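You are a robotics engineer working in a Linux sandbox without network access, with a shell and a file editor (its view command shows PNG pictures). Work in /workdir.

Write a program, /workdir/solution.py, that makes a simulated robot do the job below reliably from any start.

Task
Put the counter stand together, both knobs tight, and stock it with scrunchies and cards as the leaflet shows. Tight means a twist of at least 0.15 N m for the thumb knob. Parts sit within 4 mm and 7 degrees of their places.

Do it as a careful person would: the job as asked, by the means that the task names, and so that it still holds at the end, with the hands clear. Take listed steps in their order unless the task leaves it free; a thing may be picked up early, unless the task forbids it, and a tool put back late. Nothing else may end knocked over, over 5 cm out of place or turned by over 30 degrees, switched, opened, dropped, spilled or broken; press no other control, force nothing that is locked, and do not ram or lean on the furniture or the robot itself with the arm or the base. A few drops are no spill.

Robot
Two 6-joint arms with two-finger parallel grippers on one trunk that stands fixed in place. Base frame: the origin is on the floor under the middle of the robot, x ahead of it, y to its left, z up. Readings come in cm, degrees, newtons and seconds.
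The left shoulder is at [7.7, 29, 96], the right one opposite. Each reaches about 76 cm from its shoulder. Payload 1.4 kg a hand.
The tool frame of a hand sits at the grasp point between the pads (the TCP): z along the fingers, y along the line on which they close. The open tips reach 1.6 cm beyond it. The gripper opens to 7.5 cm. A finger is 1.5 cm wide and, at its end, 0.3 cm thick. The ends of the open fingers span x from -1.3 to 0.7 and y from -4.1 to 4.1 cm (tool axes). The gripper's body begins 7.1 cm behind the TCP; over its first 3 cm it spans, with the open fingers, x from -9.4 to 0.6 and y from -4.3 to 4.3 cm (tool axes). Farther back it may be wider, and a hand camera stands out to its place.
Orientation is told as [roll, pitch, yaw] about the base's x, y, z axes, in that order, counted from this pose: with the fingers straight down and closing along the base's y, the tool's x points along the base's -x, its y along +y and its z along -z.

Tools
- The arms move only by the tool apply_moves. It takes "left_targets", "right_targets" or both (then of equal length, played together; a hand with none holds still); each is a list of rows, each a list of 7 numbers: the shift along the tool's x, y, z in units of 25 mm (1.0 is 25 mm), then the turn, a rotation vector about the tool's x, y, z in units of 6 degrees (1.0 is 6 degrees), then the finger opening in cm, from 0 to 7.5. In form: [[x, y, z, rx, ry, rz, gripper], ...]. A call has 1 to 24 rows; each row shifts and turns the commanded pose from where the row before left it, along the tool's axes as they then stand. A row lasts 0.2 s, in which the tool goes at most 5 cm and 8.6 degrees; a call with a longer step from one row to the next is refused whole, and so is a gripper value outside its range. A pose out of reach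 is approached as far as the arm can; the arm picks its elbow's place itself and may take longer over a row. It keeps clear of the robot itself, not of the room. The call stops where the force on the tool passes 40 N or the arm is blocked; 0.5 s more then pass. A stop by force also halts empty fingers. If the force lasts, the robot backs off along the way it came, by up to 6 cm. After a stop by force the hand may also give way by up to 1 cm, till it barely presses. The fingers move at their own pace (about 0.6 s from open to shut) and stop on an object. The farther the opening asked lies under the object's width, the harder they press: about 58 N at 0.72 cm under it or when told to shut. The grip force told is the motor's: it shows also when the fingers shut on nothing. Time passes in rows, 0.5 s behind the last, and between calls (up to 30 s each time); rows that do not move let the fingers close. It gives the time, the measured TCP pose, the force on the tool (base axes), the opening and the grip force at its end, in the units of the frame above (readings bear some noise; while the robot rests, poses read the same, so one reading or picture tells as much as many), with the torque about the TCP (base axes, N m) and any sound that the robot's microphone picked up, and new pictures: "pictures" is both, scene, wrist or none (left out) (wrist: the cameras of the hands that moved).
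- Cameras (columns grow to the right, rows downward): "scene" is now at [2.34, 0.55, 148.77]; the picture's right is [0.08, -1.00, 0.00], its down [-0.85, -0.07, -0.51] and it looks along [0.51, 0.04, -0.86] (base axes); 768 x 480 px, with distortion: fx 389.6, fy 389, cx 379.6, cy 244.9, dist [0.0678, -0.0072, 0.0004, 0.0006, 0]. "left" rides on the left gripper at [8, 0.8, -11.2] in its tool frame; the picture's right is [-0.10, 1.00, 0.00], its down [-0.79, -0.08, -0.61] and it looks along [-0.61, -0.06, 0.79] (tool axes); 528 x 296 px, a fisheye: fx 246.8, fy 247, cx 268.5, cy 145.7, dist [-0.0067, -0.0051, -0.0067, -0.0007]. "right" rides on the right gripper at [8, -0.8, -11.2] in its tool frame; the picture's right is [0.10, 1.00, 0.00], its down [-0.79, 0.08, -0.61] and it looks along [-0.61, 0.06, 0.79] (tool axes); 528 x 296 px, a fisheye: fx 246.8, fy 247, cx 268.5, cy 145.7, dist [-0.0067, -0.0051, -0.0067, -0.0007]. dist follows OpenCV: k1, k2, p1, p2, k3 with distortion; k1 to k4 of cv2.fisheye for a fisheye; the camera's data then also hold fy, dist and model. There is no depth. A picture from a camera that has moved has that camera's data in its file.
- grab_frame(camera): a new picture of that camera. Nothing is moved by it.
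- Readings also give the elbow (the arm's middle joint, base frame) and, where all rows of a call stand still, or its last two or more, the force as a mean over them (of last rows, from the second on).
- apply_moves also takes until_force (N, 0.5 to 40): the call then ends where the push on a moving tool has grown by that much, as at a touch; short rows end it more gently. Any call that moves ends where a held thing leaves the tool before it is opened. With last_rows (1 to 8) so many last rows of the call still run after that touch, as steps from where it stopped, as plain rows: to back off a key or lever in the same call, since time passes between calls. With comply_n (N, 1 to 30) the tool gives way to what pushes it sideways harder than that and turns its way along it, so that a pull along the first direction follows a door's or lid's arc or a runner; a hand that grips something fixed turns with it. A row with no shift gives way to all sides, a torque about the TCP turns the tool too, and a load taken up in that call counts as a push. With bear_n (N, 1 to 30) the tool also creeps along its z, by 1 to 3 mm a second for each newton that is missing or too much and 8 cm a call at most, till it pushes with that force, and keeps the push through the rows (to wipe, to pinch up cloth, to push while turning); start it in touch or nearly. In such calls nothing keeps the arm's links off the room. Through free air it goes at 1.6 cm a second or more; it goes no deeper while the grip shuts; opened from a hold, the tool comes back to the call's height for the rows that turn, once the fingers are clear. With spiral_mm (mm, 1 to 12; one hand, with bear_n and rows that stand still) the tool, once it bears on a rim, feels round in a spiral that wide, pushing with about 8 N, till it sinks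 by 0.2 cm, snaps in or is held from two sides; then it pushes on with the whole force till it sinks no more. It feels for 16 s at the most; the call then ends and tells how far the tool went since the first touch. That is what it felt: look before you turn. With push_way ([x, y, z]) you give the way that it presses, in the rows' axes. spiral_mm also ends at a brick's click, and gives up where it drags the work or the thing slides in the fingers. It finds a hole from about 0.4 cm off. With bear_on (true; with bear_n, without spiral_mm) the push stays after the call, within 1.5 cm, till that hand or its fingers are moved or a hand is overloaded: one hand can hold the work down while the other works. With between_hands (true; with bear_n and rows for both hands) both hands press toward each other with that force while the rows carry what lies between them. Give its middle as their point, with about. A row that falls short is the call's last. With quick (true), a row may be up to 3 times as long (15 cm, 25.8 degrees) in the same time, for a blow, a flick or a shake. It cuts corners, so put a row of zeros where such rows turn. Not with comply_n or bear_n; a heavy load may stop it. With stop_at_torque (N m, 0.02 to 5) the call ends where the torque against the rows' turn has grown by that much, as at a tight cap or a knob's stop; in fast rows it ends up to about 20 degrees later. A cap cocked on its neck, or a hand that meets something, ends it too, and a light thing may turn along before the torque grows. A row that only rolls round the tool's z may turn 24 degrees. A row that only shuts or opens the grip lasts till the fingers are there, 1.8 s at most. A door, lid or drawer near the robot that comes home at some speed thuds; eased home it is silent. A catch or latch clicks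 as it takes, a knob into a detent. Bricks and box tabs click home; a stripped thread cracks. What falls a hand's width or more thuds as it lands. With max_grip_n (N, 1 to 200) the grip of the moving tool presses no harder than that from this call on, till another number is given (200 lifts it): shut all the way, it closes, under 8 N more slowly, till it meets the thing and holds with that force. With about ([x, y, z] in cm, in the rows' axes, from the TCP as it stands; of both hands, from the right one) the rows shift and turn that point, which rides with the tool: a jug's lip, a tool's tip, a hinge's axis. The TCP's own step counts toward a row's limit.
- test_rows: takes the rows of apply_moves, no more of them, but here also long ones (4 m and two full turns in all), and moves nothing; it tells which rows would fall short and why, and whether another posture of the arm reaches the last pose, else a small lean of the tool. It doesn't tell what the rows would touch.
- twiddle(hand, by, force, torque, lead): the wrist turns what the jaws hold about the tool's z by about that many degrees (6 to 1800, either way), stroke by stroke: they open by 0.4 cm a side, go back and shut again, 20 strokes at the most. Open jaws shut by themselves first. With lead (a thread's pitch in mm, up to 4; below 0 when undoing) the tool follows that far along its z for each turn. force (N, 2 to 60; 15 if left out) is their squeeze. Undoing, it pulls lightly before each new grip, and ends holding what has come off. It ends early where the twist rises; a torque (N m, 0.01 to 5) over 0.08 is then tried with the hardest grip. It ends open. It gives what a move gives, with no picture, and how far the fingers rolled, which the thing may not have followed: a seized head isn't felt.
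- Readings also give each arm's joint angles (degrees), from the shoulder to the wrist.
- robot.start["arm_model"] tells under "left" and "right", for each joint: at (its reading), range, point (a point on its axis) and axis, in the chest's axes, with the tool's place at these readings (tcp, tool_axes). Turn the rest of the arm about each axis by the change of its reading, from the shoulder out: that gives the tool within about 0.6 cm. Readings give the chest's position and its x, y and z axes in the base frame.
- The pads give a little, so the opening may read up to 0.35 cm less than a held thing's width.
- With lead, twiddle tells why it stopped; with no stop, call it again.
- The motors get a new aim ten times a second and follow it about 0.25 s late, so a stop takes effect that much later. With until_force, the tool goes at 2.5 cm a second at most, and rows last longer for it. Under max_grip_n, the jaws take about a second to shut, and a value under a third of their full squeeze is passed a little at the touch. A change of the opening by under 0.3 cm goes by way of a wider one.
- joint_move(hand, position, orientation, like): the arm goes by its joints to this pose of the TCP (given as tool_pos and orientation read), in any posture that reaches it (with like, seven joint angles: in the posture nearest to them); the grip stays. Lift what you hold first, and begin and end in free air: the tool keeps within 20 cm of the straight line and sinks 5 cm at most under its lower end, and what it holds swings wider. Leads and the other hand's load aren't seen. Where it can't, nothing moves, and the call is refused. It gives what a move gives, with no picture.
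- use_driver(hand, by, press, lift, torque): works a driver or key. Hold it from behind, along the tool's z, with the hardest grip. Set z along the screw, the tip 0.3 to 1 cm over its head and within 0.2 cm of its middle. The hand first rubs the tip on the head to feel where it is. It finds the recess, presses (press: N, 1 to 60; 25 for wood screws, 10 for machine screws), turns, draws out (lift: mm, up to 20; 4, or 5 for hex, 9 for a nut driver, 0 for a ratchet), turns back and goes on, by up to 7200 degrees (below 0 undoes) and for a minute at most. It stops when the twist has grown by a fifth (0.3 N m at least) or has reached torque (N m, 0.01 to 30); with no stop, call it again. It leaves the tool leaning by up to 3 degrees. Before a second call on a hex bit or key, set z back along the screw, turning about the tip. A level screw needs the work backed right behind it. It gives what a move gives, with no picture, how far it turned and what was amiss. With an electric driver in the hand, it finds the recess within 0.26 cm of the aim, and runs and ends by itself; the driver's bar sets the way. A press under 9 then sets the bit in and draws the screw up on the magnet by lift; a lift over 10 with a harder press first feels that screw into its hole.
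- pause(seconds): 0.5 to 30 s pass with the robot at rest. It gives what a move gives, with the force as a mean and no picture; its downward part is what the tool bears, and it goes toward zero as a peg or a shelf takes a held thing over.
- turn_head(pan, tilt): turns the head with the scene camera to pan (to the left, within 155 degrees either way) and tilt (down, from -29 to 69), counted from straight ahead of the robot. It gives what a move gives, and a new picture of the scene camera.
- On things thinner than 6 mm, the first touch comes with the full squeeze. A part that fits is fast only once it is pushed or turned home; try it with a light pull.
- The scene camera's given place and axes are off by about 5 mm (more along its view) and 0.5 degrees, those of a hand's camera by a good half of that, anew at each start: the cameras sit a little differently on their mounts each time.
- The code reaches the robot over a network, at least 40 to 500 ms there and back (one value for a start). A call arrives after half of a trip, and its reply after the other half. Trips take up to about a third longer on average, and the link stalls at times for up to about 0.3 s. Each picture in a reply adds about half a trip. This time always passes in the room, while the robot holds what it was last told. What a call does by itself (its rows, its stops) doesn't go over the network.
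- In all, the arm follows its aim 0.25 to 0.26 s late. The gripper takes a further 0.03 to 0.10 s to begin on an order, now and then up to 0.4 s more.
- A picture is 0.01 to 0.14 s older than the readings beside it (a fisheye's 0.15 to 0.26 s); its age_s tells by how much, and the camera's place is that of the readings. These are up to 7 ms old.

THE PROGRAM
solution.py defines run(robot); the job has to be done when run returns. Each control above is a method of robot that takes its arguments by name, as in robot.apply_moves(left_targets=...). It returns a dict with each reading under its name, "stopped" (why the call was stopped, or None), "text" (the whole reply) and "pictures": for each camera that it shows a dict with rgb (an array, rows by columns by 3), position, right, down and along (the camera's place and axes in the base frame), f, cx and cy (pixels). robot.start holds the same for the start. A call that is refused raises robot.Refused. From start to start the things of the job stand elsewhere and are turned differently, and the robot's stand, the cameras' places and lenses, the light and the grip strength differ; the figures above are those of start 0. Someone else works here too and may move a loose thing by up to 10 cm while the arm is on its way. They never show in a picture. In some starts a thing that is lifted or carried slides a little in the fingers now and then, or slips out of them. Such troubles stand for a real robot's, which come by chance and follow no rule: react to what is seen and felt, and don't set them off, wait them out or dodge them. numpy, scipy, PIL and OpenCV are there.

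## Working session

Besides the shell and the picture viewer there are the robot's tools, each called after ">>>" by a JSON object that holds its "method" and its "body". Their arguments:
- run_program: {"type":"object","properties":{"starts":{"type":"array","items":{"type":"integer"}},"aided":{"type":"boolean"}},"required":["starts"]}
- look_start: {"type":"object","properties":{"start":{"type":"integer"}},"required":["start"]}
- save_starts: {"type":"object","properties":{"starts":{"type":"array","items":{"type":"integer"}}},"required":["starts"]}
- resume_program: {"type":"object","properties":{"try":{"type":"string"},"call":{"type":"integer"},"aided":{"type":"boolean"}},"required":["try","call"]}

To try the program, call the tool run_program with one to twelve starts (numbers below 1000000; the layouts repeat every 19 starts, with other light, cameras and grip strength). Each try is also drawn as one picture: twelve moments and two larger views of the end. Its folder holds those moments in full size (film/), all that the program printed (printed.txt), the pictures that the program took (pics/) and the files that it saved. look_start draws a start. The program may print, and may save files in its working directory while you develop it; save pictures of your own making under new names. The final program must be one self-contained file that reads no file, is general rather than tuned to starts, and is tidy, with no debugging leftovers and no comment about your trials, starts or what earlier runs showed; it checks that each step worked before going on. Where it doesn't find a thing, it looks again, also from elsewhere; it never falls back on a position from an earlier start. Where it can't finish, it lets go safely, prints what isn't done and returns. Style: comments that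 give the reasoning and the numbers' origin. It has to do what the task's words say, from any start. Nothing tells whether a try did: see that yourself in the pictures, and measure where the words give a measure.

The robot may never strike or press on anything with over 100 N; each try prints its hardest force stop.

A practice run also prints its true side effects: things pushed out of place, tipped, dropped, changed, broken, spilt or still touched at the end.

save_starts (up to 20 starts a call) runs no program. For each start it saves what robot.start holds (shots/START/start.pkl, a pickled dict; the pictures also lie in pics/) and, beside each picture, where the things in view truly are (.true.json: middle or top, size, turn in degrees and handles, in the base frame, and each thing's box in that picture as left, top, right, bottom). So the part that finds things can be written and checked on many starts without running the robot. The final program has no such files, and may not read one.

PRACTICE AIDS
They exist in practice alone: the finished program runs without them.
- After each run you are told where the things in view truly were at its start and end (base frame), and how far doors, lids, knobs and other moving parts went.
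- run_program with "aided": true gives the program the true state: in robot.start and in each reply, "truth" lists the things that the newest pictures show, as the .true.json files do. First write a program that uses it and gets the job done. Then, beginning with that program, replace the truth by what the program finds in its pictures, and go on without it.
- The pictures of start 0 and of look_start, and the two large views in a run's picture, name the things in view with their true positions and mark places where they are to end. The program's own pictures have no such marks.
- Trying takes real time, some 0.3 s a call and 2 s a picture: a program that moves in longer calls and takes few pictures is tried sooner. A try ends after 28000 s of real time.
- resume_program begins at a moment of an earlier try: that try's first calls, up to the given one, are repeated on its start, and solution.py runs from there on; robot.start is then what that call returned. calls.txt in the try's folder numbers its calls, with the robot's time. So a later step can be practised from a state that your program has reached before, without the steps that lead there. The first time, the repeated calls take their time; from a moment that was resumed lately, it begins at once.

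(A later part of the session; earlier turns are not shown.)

```bash
cd /workdir/dev && cat p80_job.py
```

```text
# ---------------------------------------------------------------- the job

KNOB_REACH = 44.0  # cm from an arm's base, fingers straight down at the height of the knobs
WORK_SPOT = (39, 2)
TIGHT = 0.26  # N m: the task's 0.15, and twice the scatter of the readings on top


def whorl(step, count):
    """Offsets about `step` apart that fill a disc from its middle out, as a sunflower's seeds do."""
    return [step * np.sqrt(i) * np.array([np.cos(2.4 * i), np.sin(2.4 * i)]) for i in range(count)]


class Place:
    """Where a part belongs: a pose on another part."""

    def __init__(self, name, kind, colour, base, local):
        self.name, self.kind, self.colour, self.base, self.local = name, kind, colour, base, local
        self.thing, self.seat, self.finished = None, local, False

    @property
    def at(self):
        return self.base.at @ self.local

    def takes(self, thing):
        return (thing.kind, thing.colour) == (self.kind, self.colour)

    @property
    def filled(self):
        return self.thing is not None and self.thing.state == "home"

    @property
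    def done(self):
        """A knob has to be tightened too, and a card squared."""
        return self.filled and (self.finished or self.kind not in ("knob", "card"))


class Job(Hands):
    def __init__(self, robot):
        super().__init__(robot)
        self.rail, = self.all("rail")
        self.rack_stood = None
        sides, floor = {1: "left", -1: "right"}, PLINTH_TOP - SOCKET_DEPTH

        def pair(kind, colours, base, socket, height):
            return [Place(f"{sides[side]} {colour} {kind}", kind, colour, base, shift(socket[0], side * socket[1], height))
                    for side, colour in zip(sides, colours)]

        # in the order of the leaflet
        self.places = pair("post", ["wood"] * 2, self.plinth, ROUND_SOCKET, floor)
        self.places += pair("upright", ["white"] * 2, self.plinth, SQUARE_SOCKET, floor)
        for layer, colours in enumerate(zip(STACKS[1], STACKS[-1])):
            self.places += pair("scrunchie", colours, self.plinth, ROUND_SOCKET, PLINTH_TOP + 1.4 * layer)
        self.places.append(Place("rail", "rail", "white", self.plinth, RAIL_SEAT))
        self.places += pair("knob", ["pink"] * 2, self.rail, (0, SQUARE_SOCKET[1]), RAIL_TOP)
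        self.places.append(Place("header", "header", "pink", self.rail, shift(z=SLOT_FLOOR)))
        self.places += [Place(f"{colour} card", "card", colour, self.rail, shift(-4, HOOKS[colour], HOOK_HEIGHT - CARD_HOLE - CARD_PLAY))
                        for colour in ("orange", "green", "red", "blue")]

    def begin(self):
        for arm in self.arms:
            self.park(arm)
        self.survey(self.turn_head(0, 55))
        for arm in self.arms:
            self.calibrate(arm)
            self.park(arm)
        self.survey(self.view())

    def bring(self, place, back, short=np.eye(4)):
        """Fetches a part for a place. Returns the arm, the part, and its seat in the base's axes."""
        things = [thing for thing in self.things if place.takes(thing) and thing.state in ("loose", "held")]
        if not things:
            raise Trouble(f"no part found for the {place.name}")
        arm, spin = self.fetch(things, place.at @ short, back)
        for each in self.places:
            each.thing = None if each.thing is arm.load else each.thing
        place.thing, place.seat, place.finished, arm.way_out = arm.load, place.local @ spin, False, back
        return arm, arm.load, place.seat

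    def plug(self, place):
        """Puts a post or an upright into its socket, which has only tenths of a millimetre to spare.

        The peg comes down leaning, so that its low edge dips into the socket from some
        millimetres off. It slides till that edge meets the wall, and is stood up from there.
        """
        arm, peg, seat = self.bring(place, (SOCKET_DEPTH + 1.5) * EZ)
        mouth, radius = seat @ shift(z=SOCKET_DEPTH), 0.8 if peg.round else 1.13
        lean = 16 if peg.round else 14

        def leaning(way, lean, inset, up, sway=0.0):
            return (self.plinth.at @ mouth @ turn(EZ, way) @ shift(radius - inset, 0, up) @ turn(EY, lean)
                    @ turn(EX, sway) @ shift(-radius) @ turn(EZ, -way) @ inv(peg.local))

        def ease(way):
            joints = arm.joints_for(np.array([leaning(way, lean, inset, up) for inset in (0, 0.5) for up in (-0.5, 2)]))
            leeway = arm.leeway(joints).min()
            return leeway if leeway < 0 else min(leeway / 10, arm.clearance(joints, self.solids([peg]), 2).min())

        def depth():
            return -(inv(self.plinth.at @ mouth) @ peg.at)[2, 3]

        way = max(range(45, 405, 30 if peg.round else 90), key=ease)
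        along, across, _ = (self.plinth.at @ mouth @ turn(EZ, way))[:3, :3].T
        arm.line(leaning(way, lean, 0.5, 1.2))
        eyes = [arm] + self.watch(arm, put(self.plinth.at @ mouth, [(0, 0, 0.3), (0, 0, 2)]))
        for _ in range(4):
            peg.loosen(peg.jolt(0.2, 3))
            self.look(eyes, self.plinth, peg)
            arm.line(leaning(way, lean, 0.5, 0.8))
            self.look(eyes, self.plinth, peg)
            foot = peg.local[:3, 3]
            arm.home_in(leaning(way, lean, 0.5, 0.3), about=foot, within=0.12)
            arm.line(leaning(way, lean, 0.5, -0.5), 0.2)
            arm.press([leaning(way, lean, 0.5 * (1 - i / 7), -0.25) for i in range(8)],
                      [min(i / 2, 2) * along + shake * across - 3.5 * EZ
                       for i, shake in enumerate((0, 0, 1, -1, 1, -1, 0.5, 0))], foot)
            arm.press([leaning(way, lean - (lean + 2) * i / 11, 0, -0.3, 1.5 * np.sin(i * np.pi / 2)) for i in range(12)],
                      1.5 * along - 4.5 * EZ, foot)
            dbg('stood', depth())
            for force in (5, 6, 7):
                arm.press([leaning(60 * i, 2 * (i < 11), 0, -depth() - 0.5) for i in range(12)], -force * EZ, foot)
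                dbg('wiggled', depth())
                if depth() > SOCKET_DEPTH - 0.2:
                    break
            arm.press([arm.at] * 3, 0 * EZ)
            self.plinth.loosen(self.plinth.jolt(0.2, 0.5))
            peg.loosen(peg.jolt(0.2, 2))
            self.look(eyes, self.plinth, peg)
            dbg('seen', depth(), rel(peg, self.plinth.at @ seat))
            if depth() > SOCKET_DEPTH - 0.5:
                hook('plugged', self, arm, peg, eyes, seat)
                self.release(arm, self.plinth, -3 * arm.at[:3, 2] + EZ)
                peg.attach(self.plinth, seat, spread(0.03, 0.5))  # let go, it stands straight on its flat foot
                return
            arm.line(shift(z=depth() + 1.2) @ arm.at, 0.6)
        raise Trouble(f"the {place.name} does not go in")

    def handles(self, arm, peg, track, tilt, swing):
        """Tool poses that hold a peg while the plinth follows a track. A post may turn in the fingers."""
        pegs = track @ peg.local
        if not peg.round:
            return pegs @ pads((0, 0, 9), swing, tilt, 0.8)
        points = (pegs @ shift(z=5))[:, :3, 3]
        return np.array([pads(point, heading(point - arm.linkage.base[:3, 3]) + swing, tilt, 0.8) for point in points])

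    def knob_reach(self, at):
        """How far the harder knob is from its arm's base, with the plinth at a pose."""
        return max(norm((put(at, (SQUARE_SOCKET[0], arm.sign * SQUARE_SOCKET[1], 0)) - arm.linkage.base[:3, 3])[:2])
                   for arm in self.arms)

    def find_track(self):
        """Poses that lead the plinth to the work spot, past the rack and over few loose things."""
        loose = [thing for thing in self.things[2:] if thing.state == "loose" and not thing.parent]
        firm = self.solids(loose + [thing for thing in self.things if self.plinth in (thing, thing.parent)])
        skins = [put(thing.at, thing.skin) * (1, 1, 0) + (0, 0, TABLE + 1) for thing in loose]
        start = np.r_[self.plinth.at[:2, 3], heading(self.plinth.at[:, 0])]
        rim = self.plinth.skin[self.plinth.skin[:, 2] < 1] + EZ
        least = min(firm.gap(put(self.plinth.at, rim)).min() - 0.2, 2)
        legs = {}

        def leg(a, b):
            if (a, b) not in legs:
                count = int(max(norm(np.subtract(a, b)[:2]) / 0.8, abs(a[2] - b[2]) / 2.5)) + 1
                track = np.array([shift(x, y, TABLE) @ turn(EZ, yaw) for x, y, yaw in np.linspace(a, b, count + 1)[1:]])
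                swept = sum((self.plinth.shape.bulk(at) for at in track[::-3]), Shape())
                clear = firm.gap(np.concatenate([put(at, rim) for at in track[::-2]])).min() > least
                legs[a, b] = track, swept, {thing for thing, skin in zip(loose, skins) if clear and swept.gap(skin).min() < 2}, clear
            return legs[a, b]

        options = []
        reversed_ = abs(start[2]) > 45
        for goal in itertools.product((36, 38, 40), range(-4, 9, 2)):
            if self.knob_reach(shift(*goal)) > KNOB_REACH - 1.5:
                continue
            pivots = itertools.product((43, 46), range(-9, 16, 3)) if reversed_ else [goal, (start[0], goal[1]), (goal[0], start[1])]
            for pivot, yaw in itertools.product(pivots, (-360, 0, 360)):
                if abs(yaw - start[2]) < 200:
                    stops = [tuple(start), (*pivot, start[2]), (*pivot, yaw), (*goal, yaw)]
                    tracks, swept, hit, clear = zip(*map(leg, stops, stops[1:]))
                    if all(clear):
                        track, hit = np.concatenate(tracks), set().union(*hit)
                        cost = norm(np.subtract(goal, WORK_SPOT)) + 4 * len(hit) + 0.1 * len(track)
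                        options.append((cost, track, sum(swept, Shape()), [thing for thing in loose if thing in hit]))
        if not options:
            raise Trouble("no room to draw the plinth near")
        return min(options, key=lambda option: option[0])[1:]

    def holds(self, arm, pegs, track):
        """The best ways for an arm to hold one of some pegs: (poses that it lasts, ease, joints, how)."""
        stand = [thing for thing in self.things if self.plinth in (thing, thing.parent)]
        room, options = self.solids(stand), []
        for peg in pegs:
            rest = sum((thing.shape.bulk(inv(self.plinth.at) @ thing.at) for thing in stand if thing is not peg), Shape())
            styles = (range(-10, 61, 10), range(-60, 61, 20)) if peg.round else (range(40, 71, 10), range(0, 360, 90))
            for tilt, swing in itertools.product(*styles):
                tools = self.handles(arm, peg, track, tilt, swing)
                joints = arm.joints_for(np.array([tools, tools @ shift(z=-4)]))
                fine = (arm.leeway(joints).min(0) > 2).cumprod().astype(bool)
                if fine.any():
                    points, radii = arm.balls(joints[0, fine], 3.6)
                    gaps = rest.gap(np.concatenate([put(inv(at), some) for at, some in zip(track, points)]))
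                    gaps = (gaps.reshape(-1, len(radii)) - radii).min(1)
                    fine[fine] = np.minimum(gaps, arm.clearance(joints[0, fine], room, 3.6)) > 1
                ease = -abs(tilt - 25) - (abs(swing) if peg.round else 100)
                options.append((fine.cumprod().sum(), ease, joints[0], (arm, peg, tilt, swing)))
        return sorted(options, key=lambda option: option[:2])[-20:]

    def haul(self, track):
        """Slides the plinth along a track, a hand on a peg at either end, as far as one hold allows."""
        ends = [[place.thing for place in self.places[side:4:2]] for side in (0, 1)]
        options = []
        for order in (ends, ends[::-1]):
            for a, b in itertools.product(*(self.holds(arm, pegs, track) for arm, pegs in zip(self.arms, order))):
                count = min(a[0], b[0])
                count = count and (self.left.apart(a[2][:count], b[2][:count]) > 5).cumprod().sum()
                options.append((count, a[1] + b[1], (a[3], b[3])))
        count, _, grips = max(options, key=lambda option: option[0] + option[1] / 20 + 10 * (option[0] == len(track)))
        dbg('haul', count, len(track), [(h[1].kind, h[2:]) for h in grips])
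        if count < min(len(track), 3):
            raise Trouble("the hands cannot take the plinth by its pegs")
        for arm, peg, *style in grips:
            tool = self.handles(arm, peg, self.plinth.at[None], *style)[0]
            self.close_in(arm, peg, inv(peg.at) @ tool, 3.6, -tool[:3, 2])
        for arm in self.arms:
            arm.grip(0, max_grip_n=8)  # lightly, so that the pegs can turn between the pads
        self.move({arm: arm.steps(arm.leading(arm.reach(self.handles(arm, peg, track[:count], *style))))
                   for arm, peg, *style in grips})
        lag = sum(norm((self.handles(arm, peg, track[:count], *style) - arm.at)[:, :3, 3]) for arm, peg, *style in grips)
        at = track[lag.argmin()]
        dbg('hauled', lag.argmin(), lag.min(), at[:2, 3], heading(at[:, 0]))
        self.plinth.attach(None, at, self.plinth.sliding(at, 0.7, 2))
        for arm in self.arms:
            arm.press([arm.at] * 2, 0 * EZ)
            arm.grip(3.6)
        for arm in self.arms:
            arm.line(arm.at @ shift(z=-4))
        if not self.look(self.arms, self.plinth):
            raise self.lose(self.plinth, "did not follow the hands")
        dbg('seen', self.plinth.at[:2, 3], heading(self.plinth.at[:, 0]), tr('plinth'), tr('post'))

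    def outlook(self, thing, spots, end):
        """The prospects of some spots for a thing, once the plinth is at the end of its track."""
        leftmost = thing is max(self.all(thing.kind), key=lambda each: each.centre[1])
        place = [place for place in self.places if place.takes(thing)][0 if leftmost else -1]
        now, self.plinth.local = self.plinth.local, end
        goal, handy = place.at, True
        if thing.kind == "knob":  # it has to lie on its own side, where the hand is clear of the hooks
            goal = end @ RAIL_SEAT @ place.local
            handy = [(inv(end) @ at)[1, 3] * np.sign(place.local[1, 3]) > 18 for at in spots]
        prospects = self.prospects(thing, spots, self.ways_home(thing, goal), handy)
        self.plinth.local = now
        return prospects

    def draw_near(self):
        """The knobs are turned from straight above, which the arms can do only close to the robot."""
        for round_ in range(20):
            if self.knob_reach(self.plinth.at) < KNOB_REACH and abs(heading(self.plinth.at[:, 0])) < 6:
                return
            track, swept, to_move = self.find_track()
            if round_ < 8:  # later the stand is between the arms, so each knob goes to its own side now
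                to_move += [knob for knob in self.all("knob", "loose") if self.outlook(knob, [knob.at], track[-1])[0] == np.inf]
            if to_move:
                spots = self.spots(to_move[0], swept)
                self.set_aside(to_move[0], spots, np.minimum(self.outlook(to_move[0], spots, track[-1]), 50))
            else:
                self.haul(track)
< truncated lines 266-325 >
...    raise Trouble("the rail does not go over the studs")

    def sway(self, cm):
        """Allows for the rail having swayed on the uprights, which have play in their sockets."""
        self.rail.loosen(spread((cm, cm, 0.02), 0.3))
        for upright in self.all("upright"):
            upright.loosen(spread(0, cm / UPRIGHT_LENGTH / DEG))

    def stroke(self, arm, place, grip):
        """The headings, 7 degrees apart, of the longest clockwise turn that an arm can give a knob."""
        yaws = np.arange(360, -360, -7)
        tools = np.array([[place.at @ shift(z=up) @ turn(EZ, yaw) @ grip for yaw in yaws] for up in (0, 2.1)])
        fine = arm.leeway(arm.joints_for(tools)).min(0) > 3
        return max(np.split(yaws, np.flatnonzero(~fine)), key=len)[1:]

    def start_knob(self, place):
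        """Sets a knob on its stud and turns it under a light push, till the thread has it.

        Its smooth underside slides on the stud's tip, so it circles till it drops the
        0.27 cm into the mouth of its thread.
        """
        proud = STUD - RAIL_TOP
        arm, knob, _ = self.bring(place, (proud + 1.5) * EZ)
        yaws = self.stroke(arm, place, inv(knob.local))
        dbg('stroke', arm.side, len(yaws), arm.hold.cost)
        self.park(self.other(arm))

        def over(up, yaw=yaws[0], aside=(0, 0)):
            return place.at @ shift(*aside, proud + up) @ turn(EZ, yaw) @ inv(knob.local)

        def offset():
            return (inv(place.at) @ knob.at)[:3, 3]

        def look():
            knob.loosen(knob.jolt(0.1, 3))
            self.sway(0.15)
            self.look([arm], knob)
            dbg('knob', offset(), tr('knob')[:1])

        look()
        arm.travel(over(1.3))
        for _ in range(4):
            arm.line(over(0.6), 0.3)
            look()
            foot = knob.local[:3, 3]
            arm.peck(over(0), foot, 0.5, (0,))
            sunk = max(offset()[2] - 0.14, proud - 0.22)
            for radius in np.arange(0.07, 0.45, 0.07):
                if offset()[2] > sunk:
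                    arm.press([over(-0.2, aside=way) for way in ring(radius, count=12)[:, :2]], -2.5 * EZ, foot, led=True)
                    dbg('  circled', radius, offset(), sunk)
            arm.press([over(-0.3, yaw) for yaw in yaws], -3 * EZ, foot, led=True)
            look()
            if norm(offset()[:2]) < 0.3 and offset()[2] < sunk + 0.03:
                self.release(arm, self.rail, 2 * EZ)
                knob.attach(self.rail, place.local @ shift(z=0.5), spread(0.05, 0.5))
                return
            arm.follow(arm.reach(np.array([over(-0.2, yaw) for yaw in yaws[::-1] + 3])))
        raise Trouble(f"the {place.name} does not take the thread")

    def screw(self, place):
        """Turns a knob down, stroke by stroke, till it is tight.

        That takes six turns, and then the twist grows by 0.0075 N m a degree. The joints'
        friction reads as a twist too, so what counts is the rise over the free turns.
        """
        if not place.filled:
            self.start_knob(place)
        knob, grip = place.thing, pads((0, 0, 1.65), 0, 14, 0.8)
        arm = max(self.arms, key=lambda arm: len(self.stroke(arm, place, grip)))
        yaws = self.stroke(arm, place, grip)
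        self.park(self.other(arm))
        self.sway(0.2)
        self.close_in(arm, knob, inv(knob.local) @ place.local @ turn(EZ, yaws[0]) @ grip, 4.0, 0.6 * EZ)
        tools = np.array([place.at @ turn(EZ, yaw) @ grip for yaw in yaws])
        felt, twist = [0.08], 0.0
        for _ in range(10 * 360 // np.ptp(yaws)):
            arm.grip(0, max_grip_n=200)
            if abs(arm.width - 2.45) > 0.4:
                raise self.lose(knob, "is not on its stud")
            done = 1
            while done < len(tools) and twist < TIGHT:
                count = 3 if twist < 0.1 else 1
                arm.press(tools[done:done + count], -1.5 * EZ, led=True)
                felt.append(arm.twist())
                done, twist = done + count, felt[-1] - min(np.median(felt), 0.15)
            dbg('felt', np.array(felt[-8:]), twist_to(tools[min(done, len(tools)) - 1], arm.at)[:3])
            arm.press([arm.at] * 2, 0 * EZ)
            arm.grip(4.0)
            if twist >= TIGHT:
                place.finished = True
                knob.attach(self.rail, place.local, spread(0.03, 0.3))
                arm.line(arm.at @ shift(z=-2.5))
                return
            arm.take_aim()
            arm.follow(arm.reach(tools[::-1]))
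        raise Trouble(f"the {place.name} does not get tight")

    def slide_rack(self, end):
        """Slides the rack to a pose by the foot of a card, which is pushed down so that it stays in its slot."""
        twist, arm = twist_to(self.rack.at, end), self.nearest(self.rack)
        track = between(self.rack.at, end, int(max(norm(twist[:3]) / 0.3, norm(twist[3:]) / (1.5 * DEG))) + 2)
        options = []
        for card, tilt in itertools.product(self.all("card", "loose"), (25, 35, 45)):
            grip = pads((0, 0, 2.6), 0, tilt, 0.7)
            joints = arm.joints_for(track @ card.local @ grip)
            if card.parent and arm.clearance(joints[:1], self.solids([card]), 6)[0] > 0.1:
                options.append((min(arm.leeway(joints).min(), 10) - tilt / 100, card, grip))
        if not options:
            raise Trouble("the rack cannot be moved")
        _, card, grip = max(options, key=lambda option: option[0])
        self.close_in(arm, card, grip, 6.0, -(card.at @ grip)[:3, 2])
        arm.grip(0, max_grip_n=30)
        tools = track @ card.local @ grip
        arm.press(tools, 3 * unit(np.gradient(tools[:, :3, 3], axis=0)) - 3.5 * EZ, led=True)
        dbg('slid', card, twist[:2], twist[5] / DEG, (arm.at - tools[-1])[:3, 3], arm.force)
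        arm.press([arm.at] * 2, -EZ)
        at = arm.at @ inv(card.local @ grip)
        at = shift(*at[:2, 3], TABLE) @ turn(EZ, heading(at[:, 0]))
        self.rack.attach(None, at, self.rack.sliding(at, 0.6, 3))
        arm.grip(6.0)
        arm.line(arm.at @ shift(z=-4))
        if not self.look([arm], self.rack):
            raise self.lose(self.rack, "did not follow the hand")
        dbg('rack', rel(self.rack, end), tr('card'))

    def present_header(self, header, onward):
        """The nearest pose of the rack at which the fingers can take the header flat between them."""
        arm, rack = self.nearest(self.rack), self.rack
        obstacles = self.solids([thing for thing in self.things if rack in (thing, thing.parent)])
        least = min(obstacles.gap(put(rack.at, rack.skin)).min() - 0.1, 2)
        grips = np.array([grip.at for grip, cost in zip(GRIPS["header"], onward[self.arms.index(arm)]) if cost < np.inf])
        moves = itertools.product(range(-20, 5), range(-8, 9), range(-60, 21, 4))
        for x, y, yaw in sorted(moves, key=lambda move: norm(np.multiply(move, (1, 1, 0.25)))) if len(grips) else ():
            end = shift(x, y) @ rack.at @ turn(EZ, yaw)
            # The soft arm may leave the rack a little short of where it is sent.
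            short = shift(x=1) @ end @ turn(EZ, 3) @ header.local
            if (arm.leeway(arm.joints_for(np.array([short @ grips, shift(z=4) @ short @ grips]))).min(0).max() > 3
                    and self.table.gap(put(end, rack.skin)).max() < -1
                    and min(obstacles.gap(put(at, rack.skin)).min() for at in between(rack.at, end, 6)) > least):
                return end
        raise Trouble("the header is out of reach")

    def return_rack(self):
        for _ in range(3 * (self.rack_stood is not None)):
            off = twist_to(self.rack_stood, self.rack.at)
            if norm(off[:3]) > 2 or norm(off[3:]) > 10 * DEG:
                self.slide_rack(self.rack_stood)
        self.rack_stood = None

    def crown(self, place):
        """Stands the header in the rail's slot: one corner first, along to the slot's end, and then level."""
        header, = self.all("header")
        onward = self.ways(header, place.at, 2.5 * EZ)
        for _ in range(3):
            if header.parent is self.rack and (self.ways(header, header.at, 4 * EZ) + onward).min() == np.inf:
                self.rack_stood = self.rack.at if self.rack_stood is None else self.rack_stood
                self.slide_rack(self.present_header(header, onward))
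        checkpoint(self, 'presented')
        arm, header, seat = self.bring(place, 2.5 * EZ)
        depth, corner = RIDGE_TOP - SLOT_FLOOR, np.array([0, -7 * arm.sign, 0])

        def dipped(slant, inset, up):
            return (place.at @ pose(corner + (0, inset * arm.sign, depth + up)) @ turn(EX, slant * arm.sign)
                    @ pose(-corner) @ inv(header.local))

        def heights():
            """Looks how far the two lower corners are above the slot's floor."""
            header.loosen(header.jolt(0.1, 2))
            self.sway(0.1)
            if not self.look(eyes, header) and not arm.load:
                raise self.lose(header, "has not stayed in its slot")
            dbg('header', rel(header, place.at), tr('header'), tr('rail'))
            return put(inv(place.at) @ header.at, [corner, -corner])[:, 2]

        arm.line(dipped(6, 0.8, 1.2))
        eyes = [arm] + (self.watch(arm, put(place.at, [(0, -4, 0), (0, 4, 0), (0, 0, 4)])) or [None])
        for _ in range(4):
            heights()
            arm.line(dipped(6, 0.8, 0.8), 0.3)
            heights()
            if arm.peck(dipped(6, 0.8, 0), put(header.local, corner), 0.7, np.array([0, 1, -1, 2, -2, 3, -3]) * 0.08):
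                arm.line(dipped(6, -0.15, -0.6), 0.15)
                arm.line(dipped(0, -0.15, -0.7), 0.15)
                arm.line(dipped(0, 0, -depth), 0.15)
                if heights().max() < depth - 0.3:
                    self.release(arm, self.rail, -3 * arm.at[:3, 2])
                    header.attach(self.rail, seat, spread(0.1, 2))
                    if heights().max() > 0.35:
                        raise self.lose(header, "is not down in its slot")
                    return
            arm.line(dipped(6, 0.8, 1.2), 0.3)
        raise Trouble("the header does not go into its slot")

    def hook_on(self, place, short):
        """Threads a card onto its hook from the front, and lets it down `short` cm before its place."""
        run, inward = place.local[0, 3] - HOOK_TIP, place.at[:3, 0]
        arm, card, seat = self.bring(place, (short - run - 2) * inward, shift(x=-short))

        def before(out, up=CARD_PLAY):
            return place.at @ shift(-out, 0, up) @ inv(card.local)

        def hole():
            """Looks where the card's hole is, from the hook's tip."""
            card.loosen(card.jolt(0.1, 3))
            self.sway(0.1)
            self.look([arm], card)
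            dbg('card', rel(card, place.at))
            return put(inv(place.at) @ card.at, CARD_HOLE * EZ) - (-run, 0, CARD_HOLE + CARD_PLAY)

        for _ in range(4):
            hole()
            arm.line(before(run + 1), 0.5)
            hole()
            arm.take_aim()
            arm.home_in(before(run + 0.3), -inward, about=put(card.local, CARD_HOLE * EZ))
            arm.line(before(short), 0.3)
            on, *off = hole()
            if on > 0.8 and norm(off) < 0.55:
                arm.line(before(short, 0.1), 0.3)
                self.release(arm, self.rail, -2.5 * inward)
                card.attach(self.rail, seat @ shift(x=-short), spread(0.2, (3, 3, 8)))
                return
            arm.line(before(run + 1.5), 0.3)
        raise Trouble(f"the {place.name} does not go onto its hook")

    def hang(self, place):
        """Hangs a card near the tip of its hook, clear of its neighbours, and pushes it on to its place.

        A card keeps any twist that it gets on a hook. The push with two fingertips squares it.
        """
        if not place.filled:
            self.hook_on(place, 1.2)
        card = place.thing
        tips = [shift(-0.1, 0, CARD_HOLE) @ tool_axes(0, tilt) @ shift(0.7, 0, -1.55) for tilt in (38, 46, 55)]
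        tips, arm = max(itertools.product(tips, self.arms[::-1]),
                        key=lambda pair: min(pair[1].leeway(pair[1].joints_for(place.at @ pair[0])), 4))
        for _ in range(3):
            if norm((arm.at - place.at @ tips)[:3, 3]) > 6:
                arm.travel(place.at @ shift(x=-4) @ tips)
            if not self.look([arm], card):
                raise self.lose(card, "is not on its hook")
            dbg('hangs', rel(card, place.at), [t for t in tr('hang') if abs(t[0][1] - card.at[1, 3]) < 2.5])
            out, *_, twisted = twist_to(place.at, card.at)
            if out > -0.3 and abs(twisted) < 3.5 * DEG:
                place.finished = True
                return
            arm.opening = 3.0
            arm.line(place.at @ shift(x=out - 1.5) @ tips, 0.5)
            arm.line(place.at @ shift(x=max(0, out + 0.15)) @ tips, 0.1)
            card.attach(self.rail, place.local @ shift(x=(inv(place.at) @ arm.at @ inv(tips))[0, 3]), spread(0.2, (3, 3, 8)))
            arm.line(place.at @ shift(x=-1) @ tips, 0.15)
            arm.opening = 6.0
            arm.line(place.at @ shift(x=-3) @ tips)
        raise Trouble(f"the {place.name} does not hang square")

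    def recover(self):
        """Clears the view and finds every part again, looking from elsewhere for those that are lost."""
        for arm in self.arms:
            arm.back_out()
        for arm in self.arms:
            self.park(arm)
        self.survey(self.view())
        for arm, x, y in itertools.product(self.arms, (40, 52), (12, 35)):
            if all(thing.state != "lost" for thing in self.things):
                return
            if not arm.load:
                arm.travel(shift(x - 10, y * arm.sign, 104) @ tool_axes((y - 35) * arm.sign, x - 10), WIDE)
                self.survey(self.view(arm))

    def work(self):
        steps = {"post": self.plug, "upright": self.plug, "scrunchie": self.thread, "rail": self.lay,
                 "knob": self.screw, "header": self.crown, "card": self.hang}
        setbacks = {place: 0 for place in self.places}
        upset = False
        while True:
            place = next((place for place in self.places if not place.done), None)
            if place is None or setbacks[place] > 1:
                return
            try:
                if upset:
                    upset = False
                    self.recover()
                    continue
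                checkpoint(self, place.name)
                if place.kind in ("scrunchie", "rail"):
                    self.draw_near()
                if place.kind == "card":
                    self.return_rack()
                steps[place.kind](place)
            except (Trouble, self.robot.Refused) as trouble:
                dbg('TROUBLE', trouble)
                setbacks[place] += 1
                upset = True


def run(robot):
    job = Job(robot)
    job.begin()
    job.work()
    checkpoint(job, 'end')
```

```bash
cd /workdir/dev && sed -n 262,328p p80_job.py; cat p70_hands.py
```

```text
                spots = self.spots(to_move[0], swept)
                self.set_aside(to_move[0], spots, np.minimum(self.outlook(to_move[0], spots, track[-1]), 50))
            else:
                self.haul(track)
        raise Trouble("the plinth does not come near")

    def thread(self, place):
        """Lowers a scrunchie over its post, down onto the stack."""
        post = min(self.all("post"), key=lambda post: norm(post.centre - place.at[:3, 3]))
        above = post.local[2, 3] + POST_LENGTH - place.local[2, 3]
        arm, ring, seat = self.bring(place, (above + 2) * EZ)
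        ring.loosen(ring.jolt(0.2, 3))
        self.look([arm], post, ring)
        arm.home_in(shift(z=above + 0.6) @ self.plinth.at @ seat @ inv(ring.local), within=0.15)
        self.look([arm], post, ring)
        dbg('ring', rel(ring, self.plinth.at @ seat), arm.width)
        arm.line(shift(z=0.2) @ self.plinth.at @ seat @ inv(ring.local), 0.5)
        dbg('down', rel(ring, self.plinth.at @ seat), arm.width)
        self.release(arm, self.plinth, 4 * EZ)
        ring.attach(self.plinth, seat, ring.sliding(seat, 0.2, 1, 0.1, 2))
        self.plinth.loosen(self.plinth.jolt(0.1, 0.3))
        if not self.look([arm], ring):
            raise self.lose(ring, "is not on its post")
        dbg('left', rel(ring, self.plinth.at @ seat))

    def lay(self, place):
        """Lays the rail over both studs, which have half a millimetre to spare in its holes.

        Rubbing about would find nothing, for the loose uprights sway along. So it pecks.
        """
        arm, rail, seat = self.bring(place, (STUD + 1.5) * EZ)
        holes = [(0, side * SQUARE_SOCKET[1], 0) for side in (1, -1)]
        uprights = [each for each in self.places if each.kind == "upright"]

        def over(up, aside=(0, 0)):
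            return self.plinth.at @ seat @ shift(*aside, up) @ inv(rail.local)

        def height(sway):
            """Looks how far the rail's higher end is above its seat."""
            for each in uprights:
                each.thing.attach(self.plinth, each.local, spread(0.02, sway))
            self.plinth.loosen(self.plinth.sliding(self.plinth.at, 0.05, 0.2, 0.05, 0.2))
            rail.loosen(rail.jolt(0.05, 2))
            self.look(eyes, rail)
            dbg('rail', rel(rail, self.plinth.at @ seat), tr('rail'))
            return put(inv(self.plinth.at @ seat) @ rail.at, holes)[:, 2].max()

        far = max(uprights, key=lambda each: norm(each.at[:3, 3] - arm.linkage.base[:3, 3]))
        eyes = [arm] + self.watch(arm, put(far.at, [(0, 0, UPRIGHT_LENGTH - 1), (0, 0, STUD_TIP + 2)]))
        for aside in whorl(0.05, 12):
            arm.line(over(STUD + 0.8), 0.3)
            height(0.1)
            if arm.peck(over(STUD, aside), put(rail.local, holes), 0.9) and height(2) < STUD - 0.3:
                arm.line(over(-0.3), 0.2)
                for force in (2, 3, 4):
                    arm.press([over(-0.1, 0.2 * way) for way in ring(1, count=8)[:, :2]], -force * EZ, rail.local[:3, 3])
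                    arm.press([over(0)] * 3, 0 * EZ)
                    if height(2) < 0.5:
                        self.release(arm, self.plinth)
                        rail.attach(self.plinth, seat, spread(0.15, 1))
                        if height(1) > 0.3:
                            raise self.lose(rail, "is not down on the uprights")
                        return
        raise Trouble("the rail does not go over the studs")

    def sway(self, cm):
        """Allows for the rail having swayed on the uprights, which have play in their sockets."""
# ---------------------------------------------------------------- taking and putting

class Grip:
    """A way to hold a thing: the tool's pose in the thing's axes, and how much it is disliked."""

    def __init__(self, at, width, opening, cost=0.0, force=200, relay=False):
        self.at, self.width, self.opening, self.cost, self.force = at, width, opening, cost, force
        self.relay = relay  # good only for moving the thing about the table


def pads(point, yaw, tilt, depth, roll=0.0):
    """The tool with the pads' middle line through a point, the tips `depth` cm beyond it."""
    return pose(point) @ tool_axes(yaw, tilt, roll) @ shift(0.15 + 0.25 * min(depth, 1.5), 0, depth - 1.55)


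GRIPS = {
    "post": [Grip(pads((0, 0, 7.3), 0, tilt, 1.3), 1.6, 4.0, abs(tilt - 10) / 60) for tilt in range(-30, 76, 15)]
    + [Grip(pads((0, 0, 7.3), 0, tilt, 0.5), 1.6, 3.6, 1.5) for tilt in (60, 70, 80, 90)],
    "upright": [Grip(pads((0, 0, height), 0, tilt, 0.5), 1.55, 3.6, abs(tilt - 80) / 20 + abs(height - 10) / 3)
                for tilt in (52, 60, 67, 75, 82, 90, 100, 110) for height in (7, 8.5, 10, 11.5, 13)],
    "scrunchie": [Grip(pads((0, 0, 0.7), 0, tilt, 0.25), 5.3, WIDE, abs(tilt - 20) / 40, 15)
                  for tilt in (-15, 0, 10, 20, 28, 35, 40)],
    "knob": [Grip(pads((0, 0, 1.4), 0, tilt, 1.0 - tilt / 60), 2.5, 4.4, abs(tilt - 14) / 3, 30, relay=tilt > 25)
             for tilt in (0, 14, 25, 35, 45)],
    "rail": [Grip(pads((0, y, 1.3), yaw, tilt, 0.85), 2.4, 4.2, abs(y) / 4 + abs(tilt) / 40)
             for y in (-5.2, 0, 5.2) for yaw in (-90, 90) for tilt in (-15, 0, 15, 30)],
    "header": [Grip(pads((0, y, 5.0), 90, tilt, 1.0), 0.2, 2.2, abs(y) / 3) for y in (0, -3) for tilt in (25, 32, 40, 48)],
    "card": [Grip(pads((0, 0, 7.3), 0, tilt, 0.8), 4.4, 6.0, abs(tilt - 35) / 10, 20) for tilt in (20, 28, 35, 45, 55)],
}
for choices in GRIPS.values():  # between close neighbours the fingers open less
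    choices += [Grip(grip.at, grip.width, grip.width + 0.8, grip.cost + 4, grip.force, grip.relay) for grip in choices]
SPINS = {"post": 24, "upright": 4, "scrunchie": 24, "knob": 24}


class Hands(Rig):
    def spins(self, thing):
        """The turns about its own axis that leave a thing as it was."""
        count = SPINS.get(thing.kind, 1)
        return np.array([turn(EZ, 360 * i / count) for i in range(count)])

    def costs(self, arm, thing, at, grips, back=3 * EZ):
        """How awkward each grip (rows) is at each spin (columns) of a thing's pose; inf if impossible."""
        tools = np.array([at @ self.spins(thing) @ grip.at for grip in grips])
        joints = arm.joints_for(np.array([tools, pose(back) @ tools]))
        leeway = arm.leeway(joints).min(0)
        gap, brushing = np.zeros(leeway.shape), np.zeros(leeway.shape, bool)
        small = sum((self.all(kind, "loose") for kind in ("upright", "scrunchie", "knob")), [])
        obstacles, firm = (self.solids([thing, *but]).near(at[None, :3, 3], 45) for but in ((), small))
        for opening in {grip.opening for grip in grips}:
            able = (leeway > 2) & np.array([[grip.opening == opening] for grip in grips])
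            if able.any():
                gap[able] = np.minimum(arm.clearance(joints[0][able], obstacles, opening),
                                       arm.clearance(joints[1][able], obstacles, opening) - 0.3)
                able &= (gap > -0.4) & (gap < 0.1)
            if able.any():  # if need be, a finger may brush a small loose thing
                brushing[able] = arm.clearance(joints[0][able], firm, opening) > 0.1
        awkward = 6 / np.maximum(leeway, 1) + 0.25 / np.maximum(gap, 0.01) + 0.3 * abs(joints[0, ..., 4:]).sum(-1)
        return np.where((gap > 0.1) | brushing, awkward + [[grip.cost / 2] for grip in grips], np.inf)

    def ways(self, thing, at, back=3 * EZ):
        """The least cost of holding a thing at a pose, for each arm (rows) and grip (columns)."""
        return np.array([self.costs(arm, thing, at, GRIPS[thing.kind], back).min(1) for arm in self.arms])

    def ways_home(self, thing, at, back=3 * EZ):
        return np.where([grip.relay for grip in GRIPS[thing.kind]], np.inf, self.ways(thing, at, back))

    def best_spin(self, arm, at, back=3 * EZ):
        """The cost and the spin at which an arm best brings its load, as it holds it, to a pose."""
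        grip = Grip(inv(arm.load.local), arm.hold.width, min(arm.hold.width + 1.2, WIDE))
        costs = self.costs(arm, arm.load, at, [grip], back)[0]
        return costs.min(), self.spins(arm.load)[costs.argmin()]

    def look(self, arms, *things):
        """Pictures from some hands (None is the head). Tells whether the last thing was seen."""
        seen = False
        for arm in arms:
            view = self.view(arm)
            self.register(view, things)
            seen |= [self.observe(view, thing) for thing in things][-1].good
        return seen

    def close_in(self, arm, thing, at, opening, back=EZ):
        """Brings the open fingers round a thing, to the pose `at` in its axes."""
        arm.travel(pose(4 * back) @ thing.at @ at, opening)
        arm.way_out = 4 * back
        for _ in range(3):
            before = thing.centre
            if not self.look([arm], thing) and thing.state == "loose":
                raise self.lose(thing, "is not where it was")
            if norm((pose(2 * back) @ thing.at @ at - arm.at)[:3, 3]) < 0.4 and norm(thing.centre - before) < 0.3:
                break
            arm.line(pose(3 * back) @ thing.at @ at)
            arm.home_in(pose(2 * back) @ thing.at @ at, back, within=0.15)
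        arm.line(thing.at @ at, 0.6)

    def pick(self, thing, onward):
        """Picks a thing up, in the way that is best together with the costs of its onward way."""
        costs = self.ways(thing, thing.at, 4 * EZ) + onward
        arm, grip = np.unravel_index(costs.argmin(), costs.shape)
        arm, grip = self.arms[arm], GRIPS[thing.kind][grip]
        spin = self.spins(thing)[self.costs(arm, thing, thing.at, [grip], 4 * EZ).argmin()]
        self.close_in(arm, thing, spin @ grip.at, grip.opening)
        # The pads centre and square the thing; what is off in their own plane stays off.
        off = twist_to(thing.at @ spin @ grip.at, arm.at) * (1, 0, 1, 0, 1, 0)
        arm.grip(0, max_grip_n=grip.force)
        if abs(arm.width - grip.width) > 0.4 + 3 * thing.rough:
            arm.grip(grip.opening)
            arm.line(shift(z=4) @ arm.at)
            raise self.lose(thing, "was missed by the fingers")
        thing.local, thing.state, arm.load, arm.hold = inv(moved(grip.at, off)), "held", thing, grip
        thing.attach(arm.tool, thing.local, thing.jolt(0.1, 1.5) + spread(0.03, 0.5))
        arm.line(shift(z=3) @ arm.at)
        return arm

    def release(self, arm, base=None, back=3 * EZ):
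        """Lets go of the load, on a part of the stand or on the table, and draws the hand back."""
        thing, arm.load = arm.load, None
        thing.state = "home" if base else "loose"
        thing.attach(base, inv(base.at) @ thing.at if base else thing.at, spread(0.15, 1.5))
        arm.grip(min(arm.width + 1.2, WIDE))
        arm.line(pose(back) @ arm.at)

    def spots(self, thing, keep_out=Shape()):
        """Poses on the table where a thing has room all round, those nearest to the arms first."""
        grid = np.array(list(itertools.product(range(24, 70, 2), range(-70, 71, 2), [TABLE + 0.5])))
        reach = np.sort([norm((grid - arm.linkage.base[:3, 3])[:, :2]) for arm in self.arms], 0)
        corners = put(self.plinth.at, self.plinth.shape.corners())
        behind_the_stand = solid(None, np.r_[corners, corners + 60 * EX])
        obstacles, found = self.solids([thing]) + keep_out + behind_the_stand, []
        lying = shift(*-put(thing.rests[0], thing.middle)[:2]) @ thing.rests[0]
        for yaw in [0] if thing.round else range(-180, 180, 30):
            points = (grid[:, None] + put(turn(EZ, yaw) @ lying, thing.skin) * (1, 1, 0)).reshape(-1, 3)
            room = np.minimum(obstacles.gap(points), 1.5 - self.table.gap(points)).reshape(len(grid), -1).min(1)
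            rank = np.where((room > 2.5) & (reach[0] < 62), reach.mean(0) - 5 * np.minimum(room, 5), np.inf)
            for _ in range(50 if thing.round else 8):
                best = rank.argmin()
                if rank[best] < np.inf:
                    found.append((rank[best], shift(*grid[best, :2], TABLE) @ turn(EZ, yaw) @ lying))
                    rank[norm(grid - grid[best]) < (6 if thing.round else 11)] = np.inf
        return [at for _, at in sorted(found, key=lambda pair: pair[0])]

    def prospects(self, thing, spots, onward, handy=True):
        """For each spot, the cost of taking a thing on from there, if need be by way of handier spots."""
        there = np.reshape([self.ways(thing, at, 4 * EZ) for at in spots], (-1, *onward.shape))
        costs = np.where(handy, (there + onward).min((1, 2)), np.inf)
        for _ in range(2):
            onward = (there + costs[:, None, None] + 10).min(0, initial=np.inf)
            costs = np.minimum(costs, (there + onward).min((1, 2)))
        return costs

    def put_down(self, arm, spots):
        """Sets the load down at the first of some spots that the arm reaches."""
        thing = arm.load
        for at in spots:
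            cost, spin = self.best_spin(arm, shift(z=0.3) @ at)
            if cost < np.inf:
                arm.travel(shift(z=3) @ at @ spin @ inv(thing.local))
                thing.loosen(thing.jolt(0.2, 3))
                self.look([arm], thing)
                arm.line(at @ spin @ inv(thing.local), 0.5)
                self.release(arm)
                at = shift(*(thing.centre - put(at, thing.middle))[:2]) @ at
                thing.attach(None, at, thing.sliding(at, 0.3, 2))
                return
        raise Trouble(f"no room to put the {thing} down")

    def set_aside(self, thing, spots, prospects):
        """Moves a thing to that one of some spots which is best together with its prospects."""
        here = self.ways(thing, thing.at, 4 * EZ)
        there = [self.ways(thing, at, 4 * EZ) for at in spots]
        costs = np.array([(here + ways).min() for ways in there]) + prospects
        if not np.isfinite(costs).any():
            raise Trouble(f"no way to move the {thing}")
        self.put_down(self.pick(thing, there[costs.argmin()]), [spots[i] for i in costs.argsort()])

    def rake(self, ring):
        """Draws a scrunchie that is too far to grip nearer, with the shut fingertips in its hole."""
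        arm = self.nearest(ring)
        out, obstacles = unit((ring.centre - arm.linkage.base[:3, 3]) * (1, 1, 0)), self.solids([ring])
        strokes = [put(turn(EZ, aside), -8 * out) for aside in (0, 20, -20, 40, -40)]
        stroke = max(strokes, key=lambda way: min(obstacles.gap(ring.centre + np.outer((0.5, 1), way)).min(), 5))
        for short, tilt, roll in itertools.product((0.2, 0.6, 1, 1.5, 2), (40, 46, 52, 58), (90, -90)):
            tool = pose(ring.centre - short * out - 0.4 * EZ) @ tool_axes(heading(out), tilt, roll) @ shift(0.15, 0, -1.55)
            joints = arm.joints_for(np.array([tool, shift(z=4) @ tool, pose(stroke) @ tool]))
            if arm.leeway(joints).min() > 1 and arm.clearance(joints, obstacles, 0).min() > -0.1:
                self.close_in(arm, ring, inv(ring.at) @ tool, 0.3)
                arm.line(pose(stroke) @ arm.at, 0.5)
                arm.line(shift(z=4) @ arm.at)
                ring.attach(None, pose(0.9 * stroke) @ ring.at, ring.jolt(1.5, 1))
                if not self.look([arm], ring):
                    raise self.lose(ring, "did not come along")
                return
        raise Trouble(f"the {ring} is out of reach")

    def fetch(self, things, goal, back):
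        """Brings one of some things to `back` short of a goal. Returns the arm and the spin there."""
        for arm in self.arms:
            if arm.load and (arm.load not in things or self.best_spin(arm, goal, back)[0] == np.inf):
                self.put_down(arm, self.spots(arm.load))
        for _ in range(6):
            for arm in self.arms:
                if arm.load:
                    spin = self.best_spin(arm, goal, back)[1]
                    arm.travel(pose(back) @ goal @ spin @ inv(arm.load.local))
                    return arm, spin
            onward = self.ways_home(things[0], goal, back)
            costs = [(self.ways(thing, thing.at, 4 * EZ) + onward).min() for thing in things]
            if min(costs) < np.inf:
                self.pick(things[np.argmin(costs)], onward)
                continue
            cost, thing = min(((self.ways(thing, thing.at, 4 * EZ).min(), thing) for thing in things), key=lambda pair: pair[0])
            if cost == np.inf and thing.kind == "scrunchie":
                self.rake(thing)
            else:
                spots = self.spots(thing)
                self.set_aside(thing, spots, self.prospects(thing, spots, onward))
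        raise Trouble(f"no way to bring the {things[0]} to its place")
```

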